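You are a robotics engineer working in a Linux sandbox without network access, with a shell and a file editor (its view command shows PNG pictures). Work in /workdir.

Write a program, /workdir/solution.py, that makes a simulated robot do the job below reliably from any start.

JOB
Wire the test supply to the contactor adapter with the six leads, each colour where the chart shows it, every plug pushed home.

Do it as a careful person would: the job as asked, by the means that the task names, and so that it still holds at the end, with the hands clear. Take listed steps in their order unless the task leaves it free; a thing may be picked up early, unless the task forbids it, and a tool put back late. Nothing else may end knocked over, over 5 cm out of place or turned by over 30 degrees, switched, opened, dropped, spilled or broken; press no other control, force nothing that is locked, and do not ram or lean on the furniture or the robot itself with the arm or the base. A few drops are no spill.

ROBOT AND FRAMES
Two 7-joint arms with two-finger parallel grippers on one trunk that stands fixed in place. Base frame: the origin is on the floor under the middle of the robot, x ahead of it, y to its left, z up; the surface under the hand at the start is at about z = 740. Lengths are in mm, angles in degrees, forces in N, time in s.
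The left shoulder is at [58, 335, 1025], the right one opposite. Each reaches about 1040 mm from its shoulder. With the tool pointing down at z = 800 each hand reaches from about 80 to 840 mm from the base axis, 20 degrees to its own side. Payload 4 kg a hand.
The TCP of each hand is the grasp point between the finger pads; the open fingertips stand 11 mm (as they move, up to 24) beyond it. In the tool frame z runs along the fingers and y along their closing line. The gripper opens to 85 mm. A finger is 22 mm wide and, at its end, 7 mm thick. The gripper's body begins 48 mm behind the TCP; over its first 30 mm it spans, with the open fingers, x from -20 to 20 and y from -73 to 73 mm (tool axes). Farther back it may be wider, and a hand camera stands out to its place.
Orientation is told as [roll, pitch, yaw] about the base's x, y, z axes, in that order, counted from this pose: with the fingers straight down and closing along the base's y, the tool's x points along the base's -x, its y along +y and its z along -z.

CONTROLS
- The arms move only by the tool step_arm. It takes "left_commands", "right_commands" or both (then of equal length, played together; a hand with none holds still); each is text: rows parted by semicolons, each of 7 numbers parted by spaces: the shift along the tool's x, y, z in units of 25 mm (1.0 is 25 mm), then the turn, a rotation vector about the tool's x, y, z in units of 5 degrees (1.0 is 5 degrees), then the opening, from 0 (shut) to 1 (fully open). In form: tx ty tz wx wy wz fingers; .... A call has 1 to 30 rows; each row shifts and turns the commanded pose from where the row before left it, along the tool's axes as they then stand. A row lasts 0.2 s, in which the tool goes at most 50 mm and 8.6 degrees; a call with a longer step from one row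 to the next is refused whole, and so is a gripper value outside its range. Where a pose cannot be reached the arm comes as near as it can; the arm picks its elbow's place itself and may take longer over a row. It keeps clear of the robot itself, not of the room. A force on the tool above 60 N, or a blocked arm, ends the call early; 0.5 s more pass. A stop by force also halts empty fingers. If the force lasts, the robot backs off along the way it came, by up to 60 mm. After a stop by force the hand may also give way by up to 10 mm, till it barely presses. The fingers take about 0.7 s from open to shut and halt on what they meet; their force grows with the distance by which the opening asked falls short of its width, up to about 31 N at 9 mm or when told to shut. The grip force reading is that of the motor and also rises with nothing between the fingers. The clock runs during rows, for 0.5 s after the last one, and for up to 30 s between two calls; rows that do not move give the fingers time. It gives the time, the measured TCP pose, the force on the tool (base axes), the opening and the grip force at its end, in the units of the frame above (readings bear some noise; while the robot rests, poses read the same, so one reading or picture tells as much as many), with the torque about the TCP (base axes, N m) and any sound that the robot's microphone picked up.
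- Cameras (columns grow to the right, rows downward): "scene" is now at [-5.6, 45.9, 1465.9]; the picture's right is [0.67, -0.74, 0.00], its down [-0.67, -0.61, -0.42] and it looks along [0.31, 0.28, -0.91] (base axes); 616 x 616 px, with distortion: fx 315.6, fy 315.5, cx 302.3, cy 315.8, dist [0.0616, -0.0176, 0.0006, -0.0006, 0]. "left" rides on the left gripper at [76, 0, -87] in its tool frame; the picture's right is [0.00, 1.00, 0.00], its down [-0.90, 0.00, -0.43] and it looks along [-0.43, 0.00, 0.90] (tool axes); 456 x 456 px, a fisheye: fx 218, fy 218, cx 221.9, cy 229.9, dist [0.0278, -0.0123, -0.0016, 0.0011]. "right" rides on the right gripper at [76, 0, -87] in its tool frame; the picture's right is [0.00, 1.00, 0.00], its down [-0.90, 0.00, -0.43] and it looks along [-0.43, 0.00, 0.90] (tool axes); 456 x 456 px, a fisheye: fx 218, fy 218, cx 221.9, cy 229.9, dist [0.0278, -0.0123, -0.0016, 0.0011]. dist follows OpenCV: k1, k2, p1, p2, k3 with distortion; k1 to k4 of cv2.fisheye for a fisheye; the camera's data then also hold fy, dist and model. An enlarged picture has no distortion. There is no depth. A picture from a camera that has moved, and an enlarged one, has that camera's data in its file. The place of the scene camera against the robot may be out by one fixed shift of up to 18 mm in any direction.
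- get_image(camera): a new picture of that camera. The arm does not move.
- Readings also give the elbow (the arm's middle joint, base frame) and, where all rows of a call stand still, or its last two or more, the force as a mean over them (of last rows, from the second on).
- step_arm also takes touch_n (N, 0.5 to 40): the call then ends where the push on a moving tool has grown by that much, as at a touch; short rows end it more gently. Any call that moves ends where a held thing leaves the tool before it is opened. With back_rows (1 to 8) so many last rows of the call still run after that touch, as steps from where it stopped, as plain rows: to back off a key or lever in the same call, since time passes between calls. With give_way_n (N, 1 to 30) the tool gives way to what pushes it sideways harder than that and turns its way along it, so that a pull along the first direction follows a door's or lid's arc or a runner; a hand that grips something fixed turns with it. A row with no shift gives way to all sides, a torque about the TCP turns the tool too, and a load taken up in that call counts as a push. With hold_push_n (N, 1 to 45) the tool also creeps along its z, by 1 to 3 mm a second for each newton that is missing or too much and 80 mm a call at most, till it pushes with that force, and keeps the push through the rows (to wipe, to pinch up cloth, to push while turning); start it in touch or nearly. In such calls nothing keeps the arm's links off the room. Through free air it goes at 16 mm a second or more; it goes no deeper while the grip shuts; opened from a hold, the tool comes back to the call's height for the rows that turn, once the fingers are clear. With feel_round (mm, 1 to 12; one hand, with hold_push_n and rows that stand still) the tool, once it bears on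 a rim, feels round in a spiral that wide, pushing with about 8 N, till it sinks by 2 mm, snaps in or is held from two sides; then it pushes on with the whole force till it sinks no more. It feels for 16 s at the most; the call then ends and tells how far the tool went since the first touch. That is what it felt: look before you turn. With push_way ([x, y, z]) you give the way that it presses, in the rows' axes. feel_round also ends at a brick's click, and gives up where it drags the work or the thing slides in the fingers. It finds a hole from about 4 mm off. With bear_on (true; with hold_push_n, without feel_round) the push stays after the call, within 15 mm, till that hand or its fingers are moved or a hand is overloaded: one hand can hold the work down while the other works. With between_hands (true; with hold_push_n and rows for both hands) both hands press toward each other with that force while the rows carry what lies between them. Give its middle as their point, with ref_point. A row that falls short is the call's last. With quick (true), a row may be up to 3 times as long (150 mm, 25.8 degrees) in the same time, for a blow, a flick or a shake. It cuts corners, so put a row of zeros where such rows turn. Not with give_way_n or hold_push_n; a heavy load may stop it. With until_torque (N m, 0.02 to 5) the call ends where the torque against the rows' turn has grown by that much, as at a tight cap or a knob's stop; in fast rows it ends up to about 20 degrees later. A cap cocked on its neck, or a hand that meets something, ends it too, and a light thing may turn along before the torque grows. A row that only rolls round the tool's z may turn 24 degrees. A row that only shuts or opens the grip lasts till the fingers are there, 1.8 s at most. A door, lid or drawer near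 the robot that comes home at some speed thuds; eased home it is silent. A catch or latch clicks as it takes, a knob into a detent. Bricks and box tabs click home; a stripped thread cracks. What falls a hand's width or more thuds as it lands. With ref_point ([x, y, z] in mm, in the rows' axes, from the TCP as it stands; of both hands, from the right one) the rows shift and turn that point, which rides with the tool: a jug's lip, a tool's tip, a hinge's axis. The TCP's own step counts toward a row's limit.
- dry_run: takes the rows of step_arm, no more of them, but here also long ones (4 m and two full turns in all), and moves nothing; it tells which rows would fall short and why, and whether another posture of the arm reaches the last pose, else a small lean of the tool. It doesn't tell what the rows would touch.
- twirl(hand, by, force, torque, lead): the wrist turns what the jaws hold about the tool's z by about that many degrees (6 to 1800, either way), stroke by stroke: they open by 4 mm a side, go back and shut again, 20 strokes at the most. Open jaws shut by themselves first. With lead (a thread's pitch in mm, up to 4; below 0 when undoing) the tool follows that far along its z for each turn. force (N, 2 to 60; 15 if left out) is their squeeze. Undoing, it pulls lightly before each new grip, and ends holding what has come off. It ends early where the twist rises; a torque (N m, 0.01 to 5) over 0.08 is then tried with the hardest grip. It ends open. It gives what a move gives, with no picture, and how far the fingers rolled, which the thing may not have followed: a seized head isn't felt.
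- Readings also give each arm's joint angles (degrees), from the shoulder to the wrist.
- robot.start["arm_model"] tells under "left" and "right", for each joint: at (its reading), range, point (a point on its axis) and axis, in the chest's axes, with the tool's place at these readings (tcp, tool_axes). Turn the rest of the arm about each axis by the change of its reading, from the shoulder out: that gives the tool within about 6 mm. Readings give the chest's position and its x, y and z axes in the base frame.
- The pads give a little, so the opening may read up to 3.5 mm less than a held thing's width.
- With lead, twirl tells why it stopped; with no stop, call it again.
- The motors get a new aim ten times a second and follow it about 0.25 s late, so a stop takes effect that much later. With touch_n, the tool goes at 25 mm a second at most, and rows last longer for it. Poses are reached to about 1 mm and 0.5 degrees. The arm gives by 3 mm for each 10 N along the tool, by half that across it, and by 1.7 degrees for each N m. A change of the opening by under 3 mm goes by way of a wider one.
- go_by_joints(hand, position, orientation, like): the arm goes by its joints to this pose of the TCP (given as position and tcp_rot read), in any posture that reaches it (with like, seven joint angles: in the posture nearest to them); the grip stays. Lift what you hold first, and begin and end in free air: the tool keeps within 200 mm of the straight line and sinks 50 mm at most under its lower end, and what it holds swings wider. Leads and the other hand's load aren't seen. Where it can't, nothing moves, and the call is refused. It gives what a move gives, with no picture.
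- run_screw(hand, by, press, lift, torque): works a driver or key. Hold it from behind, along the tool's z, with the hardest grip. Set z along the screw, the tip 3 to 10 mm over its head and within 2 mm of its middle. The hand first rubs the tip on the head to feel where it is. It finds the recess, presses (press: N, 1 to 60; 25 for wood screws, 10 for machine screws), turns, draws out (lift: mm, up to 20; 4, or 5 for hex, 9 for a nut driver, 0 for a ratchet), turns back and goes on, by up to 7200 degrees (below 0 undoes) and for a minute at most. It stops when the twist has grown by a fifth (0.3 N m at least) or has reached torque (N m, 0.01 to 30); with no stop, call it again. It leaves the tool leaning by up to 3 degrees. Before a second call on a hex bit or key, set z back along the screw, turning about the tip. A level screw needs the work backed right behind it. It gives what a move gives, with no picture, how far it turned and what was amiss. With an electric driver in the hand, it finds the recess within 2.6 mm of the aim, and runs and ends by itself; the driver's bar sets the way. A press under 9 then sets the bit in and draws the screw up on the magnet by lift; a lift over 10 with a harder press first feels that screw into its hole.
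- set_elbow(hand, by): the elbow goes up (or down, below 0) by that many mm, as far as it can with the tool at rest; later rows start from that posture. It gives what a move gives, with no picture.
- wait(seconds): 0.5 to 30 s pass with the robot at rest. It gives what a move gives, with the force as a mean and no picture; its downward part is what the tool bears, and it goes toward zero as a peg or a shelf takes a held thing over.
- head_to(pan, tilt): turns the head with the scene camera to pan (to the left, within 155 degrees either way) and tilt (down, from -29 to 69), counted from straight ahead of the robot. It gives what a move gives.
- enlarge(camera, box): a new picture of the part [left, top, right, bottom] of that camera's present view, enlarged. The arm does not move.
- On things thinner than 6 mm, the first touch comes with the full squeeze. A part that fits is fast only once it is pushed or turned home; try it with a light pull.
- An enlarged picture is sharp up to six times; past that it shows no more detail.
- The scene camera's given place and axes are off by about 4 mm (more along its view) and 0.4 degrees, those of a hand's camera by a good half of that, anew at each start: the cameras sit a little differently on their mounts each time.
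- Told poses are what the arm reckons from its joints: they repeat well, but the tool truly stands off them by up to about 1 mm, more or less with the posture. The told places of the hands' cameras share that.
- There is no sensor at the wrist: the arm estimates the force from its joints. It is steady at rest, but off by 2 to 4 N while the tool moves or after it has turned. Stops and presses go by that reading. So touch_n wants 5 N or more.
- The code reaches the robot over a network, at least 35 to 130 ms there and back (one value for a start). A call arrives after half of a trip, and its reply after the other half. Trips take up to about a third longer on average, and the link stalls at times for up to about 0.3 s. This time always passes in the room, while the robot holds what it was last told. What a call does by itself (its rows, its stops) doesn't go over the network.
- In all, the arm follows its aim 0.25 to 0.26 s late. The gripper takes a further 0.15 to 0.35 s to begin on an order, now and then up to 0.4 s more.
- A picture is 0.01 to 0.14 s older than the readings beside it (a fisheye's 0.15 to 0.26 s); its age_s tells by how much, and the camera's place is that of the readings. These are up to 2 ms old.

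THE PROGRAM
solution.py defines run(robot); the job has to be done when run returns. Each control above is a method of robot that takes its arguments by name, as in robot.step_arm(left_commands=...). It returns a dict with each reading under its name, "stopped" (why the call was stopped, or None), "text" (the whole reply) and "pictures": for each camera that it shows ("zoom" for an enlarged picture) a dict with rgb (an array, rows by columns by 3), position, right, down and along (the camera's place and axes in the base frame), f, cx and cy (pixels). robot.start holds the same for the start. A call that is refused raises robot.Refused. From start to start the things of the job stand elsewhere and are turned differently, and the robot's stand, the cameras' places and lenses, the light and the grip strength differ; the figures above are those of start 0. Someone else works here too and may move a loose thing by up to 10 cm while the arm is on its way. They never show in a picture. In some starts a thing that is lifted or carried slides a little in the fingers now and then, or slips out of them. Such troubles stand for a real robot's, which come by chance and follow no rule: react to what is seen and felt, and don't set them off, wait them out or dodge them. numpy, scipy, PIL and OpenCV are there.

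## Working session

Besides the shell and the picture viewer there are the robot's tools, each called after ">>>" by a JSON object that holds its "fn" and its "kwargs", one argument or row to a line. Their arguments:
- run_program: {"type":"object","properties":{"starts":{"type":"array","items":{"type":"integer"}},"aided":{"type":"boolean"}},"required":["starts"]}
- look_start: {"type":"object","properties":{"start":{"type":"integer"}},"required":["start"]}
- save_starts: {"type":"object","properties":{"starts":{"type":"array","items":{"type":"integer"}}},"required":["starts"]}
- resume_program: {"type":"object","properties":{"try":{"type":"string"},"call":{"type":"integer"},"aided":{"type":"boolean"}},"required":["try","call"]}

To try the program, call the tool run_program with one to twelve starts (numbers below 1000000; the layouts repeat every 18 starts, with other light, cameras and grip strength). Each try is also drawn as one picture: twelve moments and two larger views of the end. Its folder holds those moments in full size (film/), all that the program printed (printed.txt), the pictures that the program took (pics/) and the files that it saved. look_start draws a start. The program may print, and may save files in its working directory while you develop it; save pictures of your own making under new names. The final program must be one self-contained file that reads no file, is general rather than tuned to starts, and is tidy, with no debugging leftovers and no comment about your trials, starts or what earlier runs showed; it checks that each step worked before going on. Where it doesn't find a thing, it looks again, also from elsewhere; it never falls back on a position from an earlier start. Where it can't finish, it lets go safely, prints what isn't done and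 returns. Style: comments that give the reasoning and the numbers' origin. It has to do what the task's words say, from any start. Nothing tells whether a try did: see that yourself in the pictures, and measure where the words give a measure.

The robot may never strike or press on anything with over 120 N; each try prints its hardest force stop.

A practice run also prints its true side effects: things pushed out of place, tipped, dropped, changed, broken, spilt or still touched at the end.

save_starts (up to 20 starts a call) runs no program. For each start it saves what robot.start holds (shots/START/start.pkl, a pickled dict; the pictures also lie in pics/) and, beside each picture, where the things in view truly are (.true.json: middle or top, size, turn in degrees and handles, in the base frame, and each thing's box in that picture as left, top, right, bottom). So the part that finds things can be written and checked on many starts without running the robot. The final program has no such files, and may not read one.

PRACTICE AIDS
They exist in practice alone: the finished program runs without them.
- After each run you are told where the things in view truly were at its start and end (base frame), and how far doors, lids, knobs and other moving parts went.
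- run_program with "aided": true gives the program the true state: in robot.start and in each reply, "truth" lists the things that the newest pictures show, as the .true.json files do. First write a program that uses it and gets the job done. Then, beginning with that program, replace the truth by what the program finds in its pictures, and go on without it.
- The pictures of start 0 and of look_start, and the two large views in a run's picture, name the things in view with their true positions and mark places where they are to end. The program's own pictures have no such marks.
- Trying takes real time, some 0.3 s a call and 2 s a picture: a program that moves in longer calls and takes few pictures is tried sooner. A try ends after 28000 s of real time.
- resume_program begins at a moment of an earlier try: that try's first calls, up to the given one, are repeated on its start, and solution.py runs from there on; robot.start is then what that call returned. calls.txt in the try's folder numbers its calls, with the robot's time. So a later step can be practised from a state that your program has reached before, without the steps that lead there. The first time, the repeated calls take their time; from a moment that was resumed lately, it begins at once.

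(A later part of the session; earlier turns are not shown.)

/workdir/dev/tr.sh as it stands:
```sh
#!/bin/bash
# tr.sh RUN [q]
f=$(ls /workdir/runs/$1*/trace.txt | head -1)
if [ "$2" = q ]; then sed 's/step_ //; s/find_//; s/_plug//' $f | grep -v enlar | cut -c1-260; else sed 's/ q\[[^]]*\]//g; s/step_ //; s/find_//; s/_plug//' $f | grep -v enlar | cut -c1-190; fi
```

```bash
cd /workdir && python3 dev/mont.py 26_34 "[64,66,109,128,130,131,132,134,135,137,141,145]" 4 400; dev/tr.sh 026_start34 | awk '/^#496 /,/^#536 /' | cut -c1-170
```

```text
#496 [1722|824.9] grip_seated<pull_out | r [466.5,-39.1,857.9] [-40,-4] F[0.3,-5.1,3.7] w22.8
#497 [1725|826.8] grip_seated<pull_out | r [498.2,-41.1,821.4] [-40,-4] F[2.3,-6.2,2.6] w22.8
#498 [1730|828.2] set_fingers<grip_seated | r [497.8,-41.2,821.3] [-40,-4] F[2.2,-6.4,2.1] w12.2
#499 [1733|829.1] set_fingers<grip | r [497.8,-41.2,821.3] [-40,-4] F[2.0,-6.7,2.1] w12.2
#500 [1742|831.4] nudge<pull_out | r [497.8,-41.5,871.9] [-40,-4] F[1.0,-5.3,2.0] w12.2 !! heard: pop
      held green [506.2 -41.8 852.8] ax [-0.05  0.01  1.  ] merit 0.53 vs expected [-0.5  0.3  0.7] off [-0.7  0.2 -0.2]
#502 [1752|833.3] pull_out<next_step | r [466.9,-80.0,959.6] [-15,-4] F[1.7,12.0,-8.0] w12.9
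#503 [1780|844.0] raise_lead<catch_free | r [392.7,-16.7,1193.3] [-18,20] F[0.1,-2.5,-0.6] w12.2 !! heard: thud
#504 [1786|846.9] raise_lead<catch_free | r [393.1,-16.9,1143.1] [-18,20] F[-0.5,-2.6,-0.1] w12.2
#505 [1788|848.1] set_fingers<catch_free | l [379.8,440.2,1184.8] [0,-162] F[1.8,-0.9,-0.8] w54.7
#506 [1793|850.4] go_by by_joints<reach | l [374.8,418.9,1074.4] [-20,156] F[2.4,-0.5,-0.9] w54.7
#507 [1796|852.7] go_by by_joints<reach | l [412.4,369.2,999.0] [-36,102] F[2.5,0.6,-0.3] w54.7
#508 [1799|854.8] go_by by_joints<reach | l [443.1,228.0,933.7] [-41,39] F[1.0,0.3,-0.5] w54.7
#509 [1803|856.9] go_by by_joints<reach | l [347.2,31.4,883.8] [-40,-20] F[1.1,1.6,-0.1] w54.7
#510 [1805|858.9] catch_free<next_step | l [393.7,15.8,864.3] [-40,-20] F[0.0,1.5,-0.9] w54.7
      hanging green [404.5  23.5 829.3] ax [ 0.08 -0.01  1.  ] merit 0.77 vs expected [-31.7  23.1  -4.7] off [ 0.3  0.5 -0.7]
#512 [1809|860.7] catch<catch_free | l [396.5,26.4,848.4] [-40,-20] F[-0.6,-0.3,1.8] w54.7
      hanging green [404.5  23.1 829.5] ax [ 0.08 -0.01  1.  ] merit 0.70 vs expected [-0.6 -0.3  0.3] off [ 0.4  0.1 -0.5]
#514 [1812|862.5] set_fingers<grip | l [396.5,26.3,848.6] [-40,-20] F[-0.2,0.1,1.3] w13.6
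      held green [404.9  24.  829.5] ax [ 0.06 -0.01  1.  ] merit 0.61 vs expected [-0.   0.7  0.6] off [ 0.8  1.  -1.5]
#516 [1818|864.8] carry<carry_over | l [378.4,88.3,1006.1] [-22,-20] F[1.6,-0.4,-0.6] w13.6 | r [380.0,-89.4,1006.2] [-22,20] F[0.3,-1.7,0.1] w12.2
#517 [1823|866.5] carry<carry_over | l [468.3,120.5,961.7] [-15,0] F[-0.5,-0.8,0.2] w13.6 | r [469.2,-89.3,962.8] [-15,-4] F[0.2,-0.9,-0.6] w12.2
#518 [1827|868.2] connect<next_step | r [498.4,-41.7,870.1] [-40,-4] F[-0.4,-0.5,0.1] w12.2
      held green [506.5 -42.  851.4] ax [-0.05  0.01  1.  ] merit 0.59 vs expected [-0.3  0.1  0.4] off [-0.4 -0.  -0.6]
      fit_panel [531.9 -86.4 783.7] hd 0.3 rings 1.0 moved [-0.4 -2.6 -0.6]
#520 [1834|869.9] line_up<hole | r [497.3,-40.6,838.8] [-40,-4] F[-0.6,-1.1,1.5] w12.2
      held green [506. -41. 820.] ax [-0.05  0.01  1.  ] merit 0.57 vs expected [ 0.6 -0.1 -0.1] off [-0.9 -0.   0. ]
      fit_panel [532.6 -86.6 784.6] hd 0.6 rings 2.0 moved [ 0.3 -2.8  0.3]
#522 [1839|871.2] line_up<hole | r [497.2,-44.9,838.4] [-40,-4] F[-0.3,-0.3,1.1] w12.2
      held green [505.2 -44.9 819.7] ax [-0.06  0.01  1.  ] merit 0.56 vs expected [-0.7  0.4  0.1] off [-0.7  0.1 -0.3]
      fit_panel [531.7 -86.7 784.5] hd 0.5 rings 2.2 moved [-0.9 -0.1 -0. ]
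#524 [1845|872.5] line_up<hole | r [497.1,-44.8,838.3] [-40,-4] F[-0.4,0.0,1.0] w12.2
#525 [1849|873.7] nudge<press | r [496.2,-44.8,829.7] [-40,-5] F[-2.4,-1.3,6.0] w12.2
#526 [1853|874.6] nudge<press | r [496.1,-44.9,829.7] [-40,-5] F[-0.9,-0.4,3.8] w12.2
#527 [1860|876.2] nudge<press | r [496.2,-44.9,820.5] [-40,-5] F[-6.3,-5.3,22.2] w12.2 !! heard: snap
#528 [1864|877.0] nudge<press | r [496.5,-45.0,820.6] [-40,-5] F[0.2,-1.2,4.0] w12.2
#529 [1869|878.3] set_fingers<let_go | r [496.6,-44.8,820.6] [-40,-5] F[0.2,-2.9,2.7] w23.5
#530 [1872|879.6] withdraw<leave | r [467.2,-42.5,854.8] [-40,-5] F[0.2,-1.3,0.9] w23.5
#531 [1874|880.9] withdraw<rest | r [443.7,-41.0,920.3] [-40,-5] F[-0.6,-2.2,0.3] w23.5
#532 [1882|885.8] go_by by_joints<reach | r [381.5,-438.8,1184.1] [0,162] F[-1.3,5.8,-2.1] w23.5
#533 [1890|888.2] connect<next_step | l [499.0,69.6,868.3] [-40,0] F[0.0,0.6,1.1] w13.6
      held green [508.2  69.9 848.9] ax [ 0.07 -0.    1.  ] merit 0.56 vs expected [ 0.5 -0.4 -0.3] off [ 1.1  0.9 -1.1]
      fit_panel [527.5  67.9 784.3] hd 0.3 rings 0.2 moved [-5.6 -1.7  0.8]
#535 [1899|889.9] line_up<hole | l [502.0,69.2,840.4] [-40,-1] F[1.0,-0.1,5.4] w13.6
      held green [511.   69.9 820.7] ax [ 0.07 -0.    1.  ] merit 0.59 vs expected [-0.3  0.4 -0.3] off [ 0.9  0.9 -1.3]
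      fit_panel [539.7  70.1 780.8] hd -0.4 rings 0.3 moved [ 6.6  0.5 -2.7]
#537 [1905|891.3] line_up<hole | l [500.7,68.9,837.6] [-40,0] F[2.0,-0.3,5.1] w13.6
      held green [509.9  69.3 818.6] ax [0.06 0.01 1.  ] merit 0.62 vs expected [ 0.1 -0.2  0.7] off [ 0.8  0.3 -1.4]
      fit_panel [539.   70.2 781.9] hd -0.5 rings 0.3 moved [ 6.   0.6 -1.5]
#539 [1912|892.5] line_up<hole | l [501.0,69.3,837.8] [-40,0] F[1.8,-0.4,5.1] w13.6
#540 [1917|893.8] nudge<press | l [501.9,69.2,833.7] [-40,0] F[0.5,1.2,15.8] w13.6
#541 [1920|894.6] nudge<press | l [501.8,69.4,834.5] [-40,0] F[2.3,0.1,5.1] w13.6
#542 [1990|911.5] hole<plug_in | l [501.9,69.7,833.6] [-41,1] F[4.0,2.0,8.5] w13.6 !! the left tool went since the first touch: [0.2, 0.3, -0.6]
#543 [1995|912.5] nudge<hole | l [500.0,68.7,840.3] [-40,0] F[1.2,0.8,-0.8] w13.6
      held green [508.8  68.9 821.1] ax [0.06 0.01 1.  ] merit 0.59 vs expected [-0.3 -0.1 -0.1] off [ 0.6  0.9 -0.9]
      fit_panel [541.4  70.  780.3] hd -1.6 rings 0.3 moved [ 8.4  0.3 -3.1]
#545 [2002|913.8] line_up<hole | l [500.7,69.5,837.8] [-40,0] F[0.4,0.5,2.1] w13.6
      held green [509.8  70.  818.4] ax [ 0.07 -0.    1.  ] merit 0.59 vs expected [ 0.4  0.1 -0.1] off [ 0.7  1.  -1.6]
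      fit_panel [537.   71.6 782.9] hd -1.5 rings 0.2 moved [ 3.9  2.  -0.6]
#547 [2008|915.1] line_up<hole | l [500.7,69.6,837.8] [-40,0] F[0.1,0.4,1.5] w13.6
#548 [2013|916.4] nudge<press | l [502.0,69.1,833.5] [-40,0] F[1.5,3.1,12.1] w13.6
#549 [2017|917.2] nudge<press | l [501.5,68.8,833.5] [-40,0] F[1.7,1.3,3.4] w13.6
#550 [2089|934.4] hole<plug_in | l [502.0,68.7,833.2] [-40,0] F[2.1,2.2,9.0] w13.6 !! the left tool went since the first touch: [0.3, -0.1, -0.1]
#551 [2096|936.2] nudge<hole | l [500.6,67.9,841.0] [-40,0] F[0.8,0.4,-0.3] w13.6
      held green [509.7  68.5 821.7] ax [0.07 0.   1.  ] merit 0.62 vs expected [-0.1  0.1  0. ] off [ 0.5  0.5 -1.3]
      fit_panel [542.6  69.4 779.5] hd -0.6 rings 0.4 moved [ 9.5 -0.2 -3.9]
#553 [2102|937.5] line_up<hole | l [500.8,68.9,837.9] [-40,0] F[1.5,0.5,2.0] w13.6
      held green [509.9  69.5 818.4] ax [0.06 0.   1.  ] merit 0.58 vs expected [ 0.   0.  -0.2] off [ 0.8  0.5 -1.6]
      fit_panel [535.4  72.4 784. ] hd -0.1 rings 0.2 moved [2.4 2.8 0.6]
#555 [2108|938.9] line_up<hole | l [500.7,68.9,837.8] [-40,0] F[1.4,0.8,1.6] w13.6
#556 [2112|939.9] nudge<press | l [501.7,68.6,833.5] [-40,0] F[-0.9,1.2,12.9] w13.6
#557 [2115|940.7] nudge<press | l [501.4,68.8,833.9] [-40,0] F[0.9,1.3,4.6] w13.6
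#558 [2184|957.8] hole<plug_in | l [501.8,68.7,833.5] [-40,-1] F[1.6,0.8,9.7] w13.6 !! the left tool went since the first touch: [0.1, 0.1, -0.2]
#559 [2188|958.8] nudge<hole | l [500.6,69.4,838.5] [-40,0] F[0.9,-0.6,-1.5] w13.6
#560 [2194|960.5] nudge<plug_in | l [500.9,69.3,879.5] [-40,0] F[1.3,0.9,-1.0] w13.6
>>> Setback: the green plug did not enter the supply.
#561 [2202|963.0] pull_out<next_step | l [467.5,118.2,956.3] [-15,1] F[-0.9,0.3,-1.5] w13.6
#562 [2209|967.2] reach<travel | r [409.2,-239.9,1046.4] [0,-101] F[-0.9,3.5,-0.9] w23.5
#563 [2214|971.5] reach<travel | r [427.8,-39.3,904.7] [-40,-3] F[-0.7,-1.8,1.1] w23.5
#564 [2216|973.1] grip_seated<pull_out | r [467.5,-42.3,860.1] [-40,-4] F[-0.8,-1.5,1.7] w23.5
#565 [2219|974.8] grip_seated<pull_out | r [497.7,-44.7,820.6] [-40,-4] F[-0.7,-1.3,0.1] w23.5
#566 [2239|980.4] set_fingers<grip_seated | r [497.6,-44.2,821.3] [-40,-4] F[-0.4,-0.3,-0.5] w13.3
#567 [2242|981.3] set_fingers<grip | r [497.5,-44.2,821.3] [-40,-4] F[-0.3,-0.2,-0.7] w13.3
#568 [2251|983.5] nudge<pull_out | r [497.7,-43.9,871.6] [-40,-4] F[-1.4,-1.5,1.0] w13.3 !! heard: pop
      held green [504.1 -45.  852.3] ax [-0.06 -0.    1.  ] merit 0.49 vs expected [-2.6 -0.5  0.4] off [-0.8  0.1  0.3]
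#570 [2260|985.4] pull_out<next_step | r [468.6,-90.4,963.7] [-15,-4] F[0.1,0.4,-2.3] w13.3 !! heard: pop
#571 [2270|987.2] carry<take_anew | l [378.5,86.6,1001.6] [-22,-18] F[2.0,0.7,0.5] w13.6 | r [382.9,-83.8,1002.2] [-23,20] F[10.0,11.6,-14.9] w13.6
#572 [2282|989.3] carry<take_anew | l [427.4,2.3,849.1] [-40,-18] F[-0.9,1.4,1.5] w12.9 | r [392.2,-16.3,1141.8] [-18,20] F[0.0,-3.1,-2.2] w13.3 !! heard: pop
#573 [2288|990.8] set_fingers<let_go | l [427.1,2.5,848.9] [-40,-18] F[0.3,0.9,0.9] w49.0
      hanging green [422.5 -15.2 826.6] ax [-0.02  0.17  0.98] merit 0.62 vs expected [-13.7 -15.7  -7.4] off [ 4.5 -0.6 -2.3]
#575 [2298|992.7] catch<take_anew | l [413.8,-10.8,845.5] [-40,-20] F[0.6,1.3,0.3] w48.3
      hanging green [404.9 -26.9 827. ] ax [0.01 0.16 0.99] merit 0.61 vs expected [-17.4 -13.2   0.5] off [ 1.9 -0.2 -2. ]
#577 [2305|994.5] catch<take_anew | l [405.6,-16.0,846.9] [-40,-19] F[-0.2,1.3,0.3] w48.3
      hanging green [397.3 -32.4 830.3] ax [-0.02  0.17  0.98] merit 0.65 vs expected [-16.3 -12.8   3.6] off [ 1.4  0.3 -1.7]
#579 [2311|996.2] catch<take_anew | l [399.7,-20.3,847.1] [-40,-20] F[0.7,0.3,0.1] w48.3
      hanging green [390.4 -35.9 831.5] ax [-0.04  0.17  0.98] merit 0.63 vs expected [-17.8 -12.6   3.7] off [ 1.5 -0.3 -1.4]
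#581 [2318|998.0] catch<take_anew | l [389.1,-27.8,849.5] [-40,-20] F[1.0,0.7,0.0] w48.3
      hanging green [379.9 -43.4 834.6] ax [-0.03  0.15  0.99] merit 0.58 vs expected [-17.5 -13.2   5.1] off [ 1.9  0.3 -1.4]
#583 [2326|999.7] catch<take_anew | l [380.4,-32.4,852.0] [-40,-19] F[0.4,1.5,-0.6] w48.3
      hanging green [372.5 -48.6 838. ] ax [-0.01  0.13  0.99] merit 0.55 vs expected [-16.3 -12.9   6. ] off [ 3.6 -0.9 -2. ]
#585 [2334|1001.5] catch<take_anew | l [372.5,-38.8,854.6] [-40,-19] F[-0.2,1.4,0.7] w48.3
      hanging green [364.9 -54.5 842.1] ax [-0.06  0.15  0.99] merit 0.61 vs expected [-15.8 -13.2   7.5] off [ 3.   0.2 -0.9]
#587 [2341|1003.2] catch<take_anew | l [362.5,-44.5,857.7] [-40,-20] F[0.8,1.5,-0.1] w48.3
      hanging green [356.3 -59.9 846. ] ax [-0.08  0.12  0.99] merit 0.58 vs expected [-15.8 -12.3   7.8] off [ 4.5 -0.2 -2. ]
#589 [2348|1004.9] catch<take_anew | l [355.9,-49.9,861.1] [-40,-20] F[1.5,1.1,0.3] w48.3
      hanging green [350.6 -66.1 849.8] ax [0.04 0.07 1.  ] merit 0.40 vs expected [-13.5 -12.9   7.9] off [ 3.5 -1.2 -2.2]
#591 [2355|1006.6] catch<take_anew | l [348.7,-56.3,865.6] [-40,-19] F[1.0,1.6,1.4] w49.0
#592 [2360|1008.1] set_fingers<grip | l [348.7,-56.2,865.5] [-40,-19] F[0.6,1.6,1.6] w12.2
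      held green [349.2 -55.7 856.9] ax [ 0.03 -0.02  1.  ] merit 0.52 vs expected [-8.   3.5 11.2] off [ 3.1  0.3 -1.1]
#594 [2370|1009.8] carry<take_anew | l [427.3,4.2,854.2] [-40,-19] F[-1.1,0.0,0.6] w12.2 | r [392.3,-16.2,1142.9] [-18,20] F[0.6,-2.7,0.6] w12.2
#595 [2376|1011.0] set_fingers<let_go | l [427.2,4.2,854.1] [-40,-19] F[-0.9,0.1,0.2] w47.9
      hanging green [411.7 -11.5 832.9] ax [0.04 0.19 0.98] merit 0.66 vs expected [-24.5 -11.9  -1.1] off [ 1.6  1.1 -1.1]
#597 [2385|1013.0] catch<take_anew | l [404.1,-6.4,852.6] [-40,-20] F[0.3,1.7,0.8] w47.9
      hanging green [394.5 -22.7 831.5] ax [-0.04  0.21  0.98] merit 0.60 vs expected [-17.5 -12.9  -1.1] off [ 4.6  0.9 -1.4]
#599 [2393|1014.7] catch<take_anew | l [394.8,-12.3,851.1] [-40,-20] F[0.8,1.1,0.6] w47.9
      hanging green [383.1 -27.4 832.8] ax [-0.03  0.2   0.98] merit 0.57 vs expected [-20.  -12.    0.8] off [ 3.2  1.2 -1.1]
#601 [2400|1016.4] catch<take_anew | l [387.4,-16.4,852.3] [-40,-19] F[2.2,0.6,1.7] w47.9
      hanging green [376.5 -31.2 835.3] ax [-0.05  0.2   0.98] merit 0.58 vs expected [-19.9 -12.5   3.1] off [ 2.6  0.4 -1.7]
#603 [2408|1018.1] catch<take_anew | l [376.0,-22.0,852.8] [-40,-20] F[0.5,0.6,0.8] w47.9
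      hanging green [367.1 -38.6 836.9] ax [-0.04  0.17  0.99] merit 0.42 vs expected [-17.3 -13.3   3.8] off [ 3.1 -0.9 -3.1]
#605 [2415|1019.9] catch<take_anew | l [366.8,-27.5,854.4] [-40,-20] F[1.1,1.1,0.6] w47.9
      hanging green [357.7 -42.8 840.8] ax [-0.02  0.14  0.99] merit 0.59 vs expected [-17.5 -12.1   6. ] off [ 2.7 -0.1 -2.1]
#607 [2421|1021.6] catch<take_anew | l [358.1,-33.5,857.3] [-40,-20] F[1.5,2.2,1.3] w47.9
      hanging green [348.7 -48.  845.3] ax [-0.08  0.14  0.99] merit 0.58 vs expected [-18.  -12.    7.8] off [ 1.9  0.7 -1.6]
#609 [2429|1023.4] catch<take_anew | l [349.1,-38.8,861.2] [-40,-19] F[1.5,1.6,0.4] w47.9
      hanging green [340.4 -53.6 849.8] ax [-0.08  0.15  0.99] merit 0.61 vs expected [-17.  -11.8   8.9] off [ 2.5  0.1 -1.2]
#611 [2436|1025.1] catch<take_anew | l [339.9,-43.6,865.0] [-40,-20] F[1.8,0.7,-0.2] w47.9
      hanging green [330.1 -58.  854.3] ax [-0.12  0.16  0.98] merit 0.55 vs expected [-18.3 -11.2   9.1] off [ 1.3  0.7 -1.7]
#613 [2444|1026.8] catch<take_anew | l [330.5,-48.2,868.7] [-40,-19] F[0.3,1.2,0.1] w47.9
#614 [2450|1028.2] set_fingers<grip | l [330.7,-48.5,868.5] [-40,-19] F[0.9,1.6,-0.5] w12.2
      held green [328.7 -47.1 860.9] ax [-0.14  0.05  0.99] merit 0.53 vs expected [-10.5   4.4  12.1] off [ 2.   0.8 -1.1]
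#616 [2458|1030.0] carry<take_anew | l [428.0,4.5,853.8] [-40,-19] F[-0.1,-0.9,0.0] w12.2 | r [392.3,-16.2,1142.9] [-18,20] F[-0.1,-2.7,0.5] w12.2
#617 [2465|1031.4] set_fingers<let_go | l [427.6,4.4,853.7] [-40,-19] F[-0.6,-0.5,0.4] w47.9
      hanging green [412.5 -11.7 832.9] ax [0.08 0.17 0.98] merit 0.67 vs expected [-23.7 -12.1  -1.1] off [ 2.3 -0.  -2. ]
#619 [2474|1033.3] catch<take_anew | l [405.0,-7.0,851.7] [-40,-20] F[1.1,1.0,0.6] w47.9
      hanging green [396.3 -23.3 831.2] ax [0.01 0.18 0.98] merit 0.59 vs expected [-16.8 -13.2  -1.5] off [ 5.3  0.3 -1.7]
#621 [2482|1035.1] catch<take_anew | l [395.6,-12.7,852.0] [-40,-20] F[1.0,1.7,0.0] w47.9
      hanging green [384.3 -27.8 832.8] ax [-0.03  0.2   0.98] merit 0.60 vs expected [-20.6 -11.9   0.9] off [ 3.3  0.8 -2.1]
#623 [2489|1036.8] catch<take_anew | l [390.2,-16.7,852.0] [-40,-20] F[0.2,1.1,-0.1] w47.9
      hanging green [378.7 -30.4 834.2] ax [-0.05  0.18  0.98] merit 0.60 vs expected [-19.2 -11.1   2.1] off [ 1.8  2.2 -1.7]
#625 [2496|1038.5] catch<take_anew | l [377.4,-22.8,852.0] [-40,-20] F[0.8,1.2,1.0] w47.9
      hanging green [366.7 -37.4 837.6] ax [-0.06  0.18  0.98] merit 0.60 vs expected [-19.5 -12.    5. ] off [ 1.8  0.2 -1.4]
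#627 [2502|1040.3] catch<take_anew | l [368.0,-26.9,854.9] [-40,-20] F[0.9,0.2,0.0] w47.9
      hanging green [358.5 -41.8 841.1] ax [-0.04  0.16  0.99] merit 0.55 vs expected [-17.6 -11.6   6.4] off [ 2.6 -0.1 -1.9]
#629 [2508|1042.0] catch<take_anew | l [358.5,-31.8,856.8] [-40,-19] F[0.3,1.4,0.4] w47.9
      hanging green [349.7 -47.1 844.5] ax [-0.04  0.14  0.99] merit 0.58 vs expected [-17.8 -12.1   7. ] off [ 2.8 -0.3 -1.5]
#631 [2514|1043.9] catch<take_anew | l [349.4,-37.4,860.5] [-40,-20] F[0.1,0.2,1.3] w47.9
< truncated lines 148-457 >
...merit 0.61 vs expected [-17.  -11.8   7.9] off [ 1.8  0.3 -1.7]
#942 [3583|1337.5] catch<take_anew | l [339.8,-43.0,864.7] [-40,-20] F[1.4,1.6,0.6] w47.9
      hanging green [330.9 -57.4 854.1] ax [-0.1   0.14  0.98] merit 0.60 vs expected [-18.  -10.7   9. ] off [ 2.1  0.3 -0.8]
#944 [3590|1339.2] catch<take_anew | l [331.3,-49.3,869.9] [-40,-19] F[0.7,1.1,1.2] w47.9
#945 [3595|1340.8] set_fingers<grip | l [331.4,-49.0,869.1] [-40,-19] F[0.6,2.1,0.6] w12.2
      held green [330.6 -48.  860.8] ax [-0.02  0.01  1.  ] merit 0.49 vs expected [-9.2  4.1 11.4] off [ 2.7 -0.  -1.2]
#947 [3603|1342.6] carry<take_anew | l [427.5,3.4,852.8] [-40,-19] F[0.4,0.3,0.4] w12.2 | r [392.2,-16.2,1142.9] [-18,20] F[-0.3,-3.1,-2.0] w12.2
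#948 [3609|1344.0] set_fingers<let_go | l [427.8,3.6,853.3] [-40,-19] F[0.3,1.2,1.7] w47.9
      hanging green [412.9 -12.7 831.6] ax [0.03 0.19 0.98] merit 0.68 vs expected [-23.3 -13.1  -2.4] off [ 1.9 -0.1 -1.4]
#950 [3618|1345.9] catch<take_anew | l [404.2,-8.9,851.2] [-40,-20] F[0.3,0.7,0.8] w47.9
      hanging green [392.9 -24.7 830.3] ax [0.   0.19 0.98] merit 0.56 vs expected [-20.3 -13.7  -1.1] off [ 1.9  0.9 -1.6]
#952 [3624|1347.7] catch<take_anew | l [395.1,-13.5,850.3] [-40,-20] F[1.0,1.4,1.3] w47.9
      hanging green [383.7 -29.4 832.6] ax [-0.03  0.2   0.98] merit 0.57 vs expected [-19.4 -12.5   1.8] off [ 2.7  0.2 -1.4]
#954 [3631|1349.6] catch<take_anew | l [388.2,-17.5,851.0] [-40,-20] F[0.9,1.7,1.0] w47.9
      hanging green [376.8 -33.  834.5] ax [-0.05  0.2   0.98] merit 0.59 vs expected [-19.7 -12.5   3.2] off [ 1.9 -0.4 -1.5]
#956 [3637|1351.4] catch<take_anew | l [375.3,-24.6,852.2] [-40,-19] F[0.5,0.5,0.2] w47.9
      hanging green [364.4 -38.2 838.2] ax [-0.05  0.17  0.98] merit 0.54 vs expected [-19.9 -11.    5.9] off [ 1.5  1.4 -1.7]
#958 [3643|1353.1] catch<take_anew | l [366.1,-28.2,854.6] [-40,-20] F[0.4,0.9,0.9] w47.9
      hanging green [356.3 -42.7 841.4] ax [-0.04  0.15  0.99] merit 0.60 vs expected [-18.2 -10.9   6.4] off [ 2.4 -0.  -1.6]
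#960 [3648|1354.8] catch<take_anew | l [357.1,-33.6,857.7] [-40,-19] F[0.9,0.8,1.5] w47.9
      hanging green [348.2 -48.5 845.6] ax [-0.07  0.15  0.99] merit 0.60 vs expected [-17.2 -12.1   7.7] off [ 2.4  0.2 -1.4]
#962 [3655|1356.5] catch<take_anew | l [347.3,-38.2,861.5] [-40,-20] F[0.2,1.6,0.3] w47.9
      hanging green [337.7 -52.7 850. ] ax [-0.08  0.16  0.98] merit 0.56 vs expected [-18.1 -10.9   8.4] off [ 1.9  0.  -1.9]
#964 [3661|1358.3] catch<take_anew | l [338.4,-43.8,864.8] [-40,-19] F[0.6,1.0,1.1] w47.9
      hanging green [329.3 -58.2 854.5] ax [-0.1   0.15  0.98] merit 0.54 vs expected [-17.5 -11.6   8.9] off [ 1.5  0.5 -1.5]
#966 [3668|1360.0] catch<take_anew | l [328.9,-48.6,870.2] [-40,-20] F[1.6,0.8,-0.7] w47.9
#967 [3673|1361.6] set_fingers<grip | l [329.1,-48.6,870.4] [-40,-20] F[1.7,0.7,-0.4] w12.2
      held green [327.1 -46.9 862.4] ax [-0.12  0.04  0.99] merit 0.53 vs expected [-10.5   4.7  11.7] off [ 2.3  1.  -1.6]
#969 [3681|1363.5] carry<take_anew | l [427.6,3.6,854.6] [-40,-20] F[0.9,0.9,0.8] w12.2 | r [392.2,-16.2,1142.8] [-18,20] F[0.1,-2.8,-1.1] w12.2
#970 [3687|1365.0] set_fingers<let_go | l [427.5,3.6,854.4] [-40,-20] F[1.3,0.2,1.3] w47.9
      hanging green [412.5 -12.4 832.7] ax [0.08 0.17 0.98] merit 0.67 vs expected [-23.7 -12.9  -1.3] off [ 1.3  0.2 -1.2]
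#972 [3695|1366.9] catch<take_anew | l [404.7,-8.5,852.9] [-40,-20] F[3.0,2.5,0.3] w47.9
      hanging green [394.8 -24.5 831.3] ax [0.01 0.19 0.98] merit 0.61 vs expected [-18.4 -13.6  -1.2] off [ 2.8  1.1 -1.6]
#974 [3701|1368.6] catch<take_anew | l [396.3,-14.1,851.6] [-40,-20] F[1.1,1.8,1.2] w47.9
      hanging green [384.  -29.3 832.7] ax [-0.01  0.2   0.98] merit 0.61 vs expected [-20.1 -12.4   0.9] off [ 1.   0.3 -1.2]
#976 [3707|1370.4] catch<take_anew | l [388.3,-17.3,851.7] [-40,-20] F[1.6,1.9,-0.3] w47.9
      hanging green [376.5 -32.4 834.6] ax [-0.03  0.19  0.98] merit 0.60 vs expected [-20.8 -12.    2.5] off [ 1.6  0.2 -1.3]
#978 [3713|1372.2] catch<take_anew | l [376.5,-23.6,852.0] [-40,-19] F[0.3,2.1,1.3] w47.9
      hanging green [365.1 -38.  837.6] ax [-0.04  0.18  0.98] merit 0.57 vs expected [-19.8 -11.    4.9] off [ 1.2  0.7 -1.3]
#980 [3720|1374.0] catch<take_anew | l [366.4,-28.4,854.9] [-40,-20] F[1.0,1.8,0.6] w47.9
      hanging green [357.  -43.4 841.5] ax [-0.02  0.14  0.99] merit 0.57 vs expected [-18.  -11.9   6.7] off [ 3.  -0.6 -1.5]
#982 [3726|1375.7] catch<take_anew | l [357.4,-33.1,857.2] [-40,-20] F[1.2,1.8,0.8] w47.9
      hanging green [348.3 -48.1 845. ] ax [-0.06  0.15  0.99] merit 0.58 vs expected [-17.6 -11.8   7.2] off [ 2.4  0.6 -2. ]
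#984 [3733|1377.5] catch<take_anew | l [347.7,-38.7,861.6] [-40,-20] F[0.3,2.0,1.0] w47.9
      hanging green [338.8 -53.4 849.9] ax [-0.08  0.14  0.99] merit 0.60 vs expected [-17.6 -11.6   8.7] off [ 1.9  0.3 -1. ]
#986 [3739|1379.2] catch<take_anew | l [339.3,-44.4,865.3] [-40,-20] F[1.1,1.1,0.8] w47.9
      hanging green [330.9 -59.1 855. ] ax [-0.1   0.14  0.98] merit 0.60 vs expected [-16.7 -12.1   9.6] off [ 2.1  0.6 -1. ]
#988 [3744|1381.0] catch<take_anew | l [329.9,-49.0,869.4] [-40,-20] F[0.8,2.3,-0.7] w47.9
#989 [3749|1382.4] set_fingers<grip | l [330.0,-48.8,869.2] [-40,-20] F[1.6,2.1,-0.1] w12.2
      held green [328.5 -47.6 861.3] ax [-0.15  0.06  0.99] merit 0.57 vs expected [-9.9  4.3 11.8] off [ 1.8  0.3 -1.7]
#991 [3757|1384.2] carry<take_anew | l [427.8,4.1,853.2] [-40,-20] F[0.4,0.7,2.0] w12.2 | r [392.3,-16.2,1142.8] [-18,20] F[0.8,-2.7,-0.8] w12.2
#992 [3763|1386.0] set_fingers<let_go | l [427.6,3.9,853.3] [-40,-20] F[0.8,0.2,0.9] w47.9
      hanging green [413.1 -12.1 831.8] ax [0.08 0.17 0.98] merit 0.62 vs expected [-23.1 -12.6  -2.2] off [ 1.9  0.5 -2.2]
#994 [3770|1387.9] catch<take_anew | l [405.4,-8.3,851.2] [-40,-19] F[0.8,1.6,2.1] w47.9
      hanging green [393.4 -23.8 830.5] ax [-0.01  0.2   0.98] merit 0.59 vs expected [-20.4 -13.1  -1.2] off [ 0.4  1.8 -2.5]
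#996 [3777|1389.7] catch<take_anew | l [394.7,-13.1,851.0] [-40,-20] F[1.4,1.3,0.5] w47.9
      hanging green [382.8 -28.5 832.6] ax [-0.02  0.2   0.98] merit 0.55 vs expected [-20.8 -12.2   1.7] off [ 1.8  0.1 -1.3]
#998 [3783|1391.5] catch<take_anew | l [388.4,-16.5,851.0] [-40,-20] F[0.4,2.0,0.8] w47.9
      hanging green [377.  -31.5 834.6] ax [-0.04  0.19  0.98] merit 0.60 vs expected [-19.5 -11.7   3.1] off [ 2.1  0.2 -1.4]
#1000 [3789|1393.2] catch<take_anew | l [375.7,-23.6,852.6] [-40,-20] F[0.6,2.3,0.7] w47.9
      hanging green [365.9 -37.7 838.4] ax [-0.07  0.18  0.98] merit 0.58 vs expected [-18.3 -11.6   6. ] off [ 3.   0.9 -1.5]
#1002 [3796|1395.0] catch<take_anew | l [366.6,-27.7,855.0] [-40,-20] F[1.7,1.2,0.5] w47.9
      hanging green [357.2 -42.9 841.8] ax [-0.04  0.16  0.99] merit 0.60 vs expected [-17.6 -12.    6.7] off [ 2.3 -0.2 -1.2]
#1004 [3802|1396.7] catch<take_anew | l [357.3,-32.5,857.5] [-40,-20] F[0.1,1.1,1.6] w47.9
      hanging green [347.8 -47.1 845.1] ax [-0.06  0.15  0.99] merit 0.60 vs expected [-18.4 -11.3   7. ] off [ 1.9  0.6 -1.9]
#1006 [3808|1398.4] catch<take_anew | l [347.9,-38.2,861.5] [-40,-20] F[1.9,0.1,-0.2] w47.9
      hanging green [338.3 -52.5 850.2] ax [-0.08  0.15  0.98] merit 0.60 vs expected [-18.1 -11.4   8.6] off [ 2.5  0.2 -0.8]
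#1008 [3815|1400.2] catch<take_anew | l [338.8,-43.3,864.7] [-40,-19] F[2.2,1.6,0.7] w47.9
      hanging green [329.4 -57.6 854.3] ax [-0.1   0.15  0.98] merit 0.58 vs expected [-17.8 -11.5   8.7] off [ 1.6  1.1 -1.7]
#1010 [3821|1401.9] catch<take_anew | l [329.6,-48.1,869.7] [-40,-20] F[2.4,0.9,1.4] w47.9
#1011 [3825|1403.3] set_fingers<grip | l [329.5,-47.9,869.5] [-40,-20] F[1.9,1.4,0.9] w12.2
      held green [325.9 -45.4 861.4] ax [-0.2   0.08  0.98] merit 0.54 vs expected [-12.    5.5  11.7] off [ 0.3  1.4 -0.5]
#1013 [3832|1404.8] set_fingers<let_go | l [329.6,-47.9,869.6] [-40,-20] F[2.4,1.7,1.5] w22.8
#1014 [3838|1406.3] withdraw<rest | l [329.2,-47.9,939.4] [-40,-20] F[-0.9,0.7,0.2] w22.8
#1015 [3844|1408.2] withdraw<rest | l [330.0,-48.0,1019.4] [-40,-20] F[-0.2,1.0,0.7] w22.8
#1016 [3850|1409.9] withdraw<rest | l [336.6,28.2,1044.3] [-40,-20] F[0.2,0.5,-0.3] w22.8
#1017 [3867|1415.1] go_by by_joints<reach | l [381.3,441.8,1184.2] [0,-162] F[3.5,-1.4,-1.2] w22.8
#1018 [3875|1416.9] reach<put_down | r [380.3,-89.1,1006.3] [-22,20] F[0.0,-3.4,-0.8] w12.2
#1019 [3916|1425.9] nudge<put_down | r [379.8,-88.8,797.7] [-22,21] F[0.9,-0.3,0.8] w12.2
#1020 [3921|1427.1] set_fingers<let_go | r [380.2,-88.5,798.0] [-22,20] F[1.4,-0.1,0.5] w39.4
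#1021 [3929|1428.8] nudge<put_down | r [380.5,-88.5,898.4] [-22,20] F[-1.0,0.8,-0.3] w39.4
===== blue
===== red
#1022 [3936|1430.4] withdraw<rest | r [368.1,-93.0,966.4] [-22,20] F[-0.4,0.1,0.2] w39.4
#1023 [3956|1435.1] reach<rest | r [378.0,-265.6,1075.4] [0,-89] F[-1.3,6.6,-0.8] w39.4 !! heard: thud
#1024 [3966|1439.5] reach<rest | r [381.8,-438.9,1183.6] [0,162] F[-1.9,7.7,-2.0] w39.4
      plug_rise grey None
      plug_rise red None
      plug_rise black 5.3983232533549135
      plug_rise red -0.5326120805918753
      plug_rise black None
      plug_rise blue None
      plug_rise brown None
      plug_rise grey -2.1197934472454145
      plug_rise blue None
      plug_rise brown -3.8999250879229344
#1026 [3978|1444.8] reach<travel | l [434.4,275.9,1045.3] [0,99] F[2.1,0.9,-0.9] w22.8
#1027 [3987|1449.2] reach<travel | l [479.0,111.8,904.3] [-40,0] F[1.4,1.4,0.7] w22.8
#1028 [3990|1450.8] grip_seated<push_home | l [519.4,111.9,859.8] [-40,0] F[2.1,-0.4,1.1] w22.8
#1029 [3994|1452.4] grip_seated<push_home | l [548.8,111.4,824.4] [-40,0] F[0.6,0.6,1.2] w22.8
#1030 [3999|1453.8] set_fingers<grip_seated | l [548.5,111.3,825.2] [-40,0] F[-0.1,0.4,-0.9] w0.0
#1031 [4002|1454.6] set_fingers<grip | l [548.5,111.4,825.2] [-40,0] F[-0.2,0.7,-0.8] w0.0
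#1032 [4007|1456.1] set_fingers<let_go | l [548.5,111.4,825.2] [-40,0] F[-0.1,0.5,-0.2] w22.8
>>> Setback: the left hand shut to 0.0 mm instead of on a plug.
#1033 [4015|1458.8] reach<travel | l [530.8,112.5,868.0] [0,-20] F[0.6,1.3,0.7] w22.8
#1034 [4020|1461.2] reach<travel | l [496.8,120.9,904.0] [-40,-40] F[0.6,0.6,1.4] w22.8
#1035 [4023|1462.8] grip_seated<push_home | l [527.7,94.4,859.0] [-40,-40] F[0.6,1.8,1.8] w22.8
#1036 [4027|1464.4] grip_seated<push_home | l [550.4,74.9,824.8] [-40,-40] F[-0.8,1.8,2.0] w22.8
#1037 [4032|1465.7] set_fingers<grip_seated | l [551.5,75.5,825.0] [-40,-40] F[0.1,2.2,0.7] w0.0
#1038 [4035|1466.5] set_fingers<grip | l [551.5,75.5,825.0] [-40,-40] F[0.1,1.7,0.5] w0.0
#1039 [4040|1468.0] set_fingers<let_go | l [551.6,75.5,825.0] [-40,-40] F[0.2,2.1,1.2] w22.8
>>> Setback: the left hand shut to 0.0 mm instead of on a plug.
#1040 [4050|1470.6] reach<travel | l [522.5,48.7,868.0] [0,-20] F[1.0,0.6,0.5] w22.8
#1041 [4059|1473.0] reach<travel | l [479.1,27.8,904.3] [-40,0] F[1.4,1.5,-1.4] w22.8
#1042 [4065|1474.6] grip_seated<push_home | l [518.8,27.6,858.8] [-40,0] F[-0.4,0.8,1.0] w22.8
#1043 [4072|1476.3] grip_seated<push_home | l [548.4,28.2,826.1] [-40,0] F[-3.0,1.2,1.4] w22.8
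#1044 [4078|1477.7] set_fingers<grip_seated | l [548.6,27.8,825.8] [-40,0] F[-1.2,-0.1,1.4] w4.8
#1045 [4083|1478.6] set_fingers<grip | l [548.6,27.9,825.8] [-40,0] F[-1.0,0.5,0.4] w4.8
#1046 [4089|1479.8] set_fingers<let_go | l [548.2,28.2,826.0] [-40,0] F[0.4,1.3,1.5] w22.8
>>> Setback: the left hand shut to 4.8 mm instead of on a plug.
#1047 [4099|1482.2] reach<travel | l [498.4,72.4,868.9] [0,-2] F[2.1,0.4,-0.1] w22.8
#1048 [4108|1484.3] reach<travel | l [430.4,113.6,901.3] [-40,-4] F[7.1,-7.2,-9.1] w24.1
#1049 [4115|1485.9] grip_seated<push_home | l [468.5,114.3,859.0] [-40,-4] F[0.8,1.9,2.1] w22.8
#1050 [4123|1487.7] grip_seated<push_home | l [500.1,112.9,825.7] [-40,-4] F[0.4,1.3,1.8] w22.8
#1051 [4127|1488.9] set_fingers<grip_seated | l [500.2,113.0,825.8] [-40,-4] F[0.2,1.6,0.8] w0.0
#1052 [4130|1489.8] set_fingers<grip | l [500.1,113.0,825.7] [-40,-4] F[0.1,1.6,0.6] w0.0
#1053 [4135|1491.2] set_fingers<let_go | l [500.2,113.1,825.8] [-40,-4] F[0.8,1.5,0.8] w22.8
>>> Setback: the left hand shut to 0.0 mm instead of on a plug.
#1054 [4141|1492.9] reach<travel | l [430.6,45.0,905.6] [-40,-12] F[1.3,1.0,-0.7] w22.8
#1055 [4145|1494.5] grip_seated<push_home | l [470.3,36.5,860.0] [-40,-12] F[0.4,0.9,0.9] w22.8
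#1056 [4151|1496.1] grip_seated<push_home | l [498.0,28.9,826.2] [-39,-12] F[-1.6,1.4,5.8] w22.8
#1057 [4158|1497.6] set_fingers<grip_seated | l [498.4,29.2,825.8] [-39,-12] F[-0.9,1.7,3.6] w0.0
#1058 [4162|1498.4] set_fingers<grip | l [498.5,29.3,825.7] [-39,-12] F[-0.8,1.7,3.7] w0.0
#1059 [4168|1499.6] set_fingers<let_go | l [498.7,29.1,825.9] [-39,-12] F[-0.5,2.1,4.1] w22.8
>>> Setback: the left hand shut to 0.0 mm instead of on a plug.
#1060 [4196|1505.0] go_by by_joints<reach | r [478.4,-118.3,904.7] [-40,-7] F[-0.8,1.7,1.3] w39.4
#1061 [4208|1506.6] grip_seated<push_home | r [517.6,-123.3,860.5] [-40,-7] F[-0.7,2.0,1.9] w22.8
#1062 [4222|1508.3] grip_seated<push_home | r [548.6,-127.1,825.7] [-40,-8] F[-1.5,3.5,1.5] w22.8
#1063 [4231|1509.5] set_fingers<grip_seated | r [548.8,-128.3,825.8] [-40,-8] F[-0.5,-0.2,1.0] w13.3
#1064 [4238|1510.4] set_fingers<grip | r [548.8,-128.2,825.8] [-40,-8] F[0.4,-0.8,1.3] w13.3
#1065 [4248|1511.6] nudge<press | r [548.9,-127.9,825.4] [-41,-8] F[-5.9,-3.6,19.4] w13.3
#1066 [4255|1512.5] nudge<press | r [549.0,-128.1,825.5] [-40,-8] F[-0.3,-1.6,1.2] w12.9
#1067 [4265|1513.7] set_fingers<let_go | r [548.4,-127.0,825.7] [-40,-8] F[-1.1,1.4,0.7] w22.8
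#1068 [4276|1515.0] withdraw<leave | r [519.5,-124.0,860.5] [-40,-8] F[-1.0,1.4,0.6] w22.8
#1069 [4287|1516.3] withdraw<rest | r [495.3,-120.0,926.0] [-40,-8] F[-0.5,1.4,0.4] w22.8
#1070 [4328|1522.0] go_by by_joints<reach | r [381.9,-438.7,1184.4] [0,162] F[-1.8,8.2,-1.5] w22.8
#1071 [4370|1527.7] reach<travel | r [395.3,-349.2,1114.9] [0,-101] F[-1.8,7.1,0.2] w22.8
#1072 [4394|1531.8] reach<travel | r [404.2,-260.2,1044.9] [-20,-3] F[-0.7,1.2,0.5] w22.8
>>> Setback: the right arm has no free way to its goal.
#1073 [4421|1536.4] reach<rest | r [395.8,-350.4,1115.2] [0,-100] F[-2.4,6.1,-1.4] w22.8
#1074 [4444|1540.4] reach<rest | r [382.1,-438.9,1183.6] [0,162] F[-1.8,7.6,-2.3] w22.8
#1075 [4450|1541.7] withdraw<rest | l [475.6,34.5,891.1] [-40,-12] F[1.1,0.7,1.0] w22.8
#1076 [4462|1546.4] reach<rest | l [434.2,236.5,1039.9] [0,93] F[2.1,-1.2,-2.5] w22.8
#1077 [4472|1550.6] reach<rest | l [383.7,441.6,1184.7] [0,-162] F[1.6,0.0,-1.7] w22.8
>>> Not done: the brown plug is not known to be home in the supply.
>>> Not done: the black plug is not known to be home in the supply.
>>> Not done: the grey plug is not known to be home in the supply.
>>> Not done: the blue plug is not known to be home in the supply.
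>>> Not done: the green plug is not known to be home in the supply.
>>> Not done: the red plug is not known to be home in the supply.
>>> Not done: the green plug is not known to be home in the adapter.
>>> Not done: the blue plug is not known to be home in the adapter.
```

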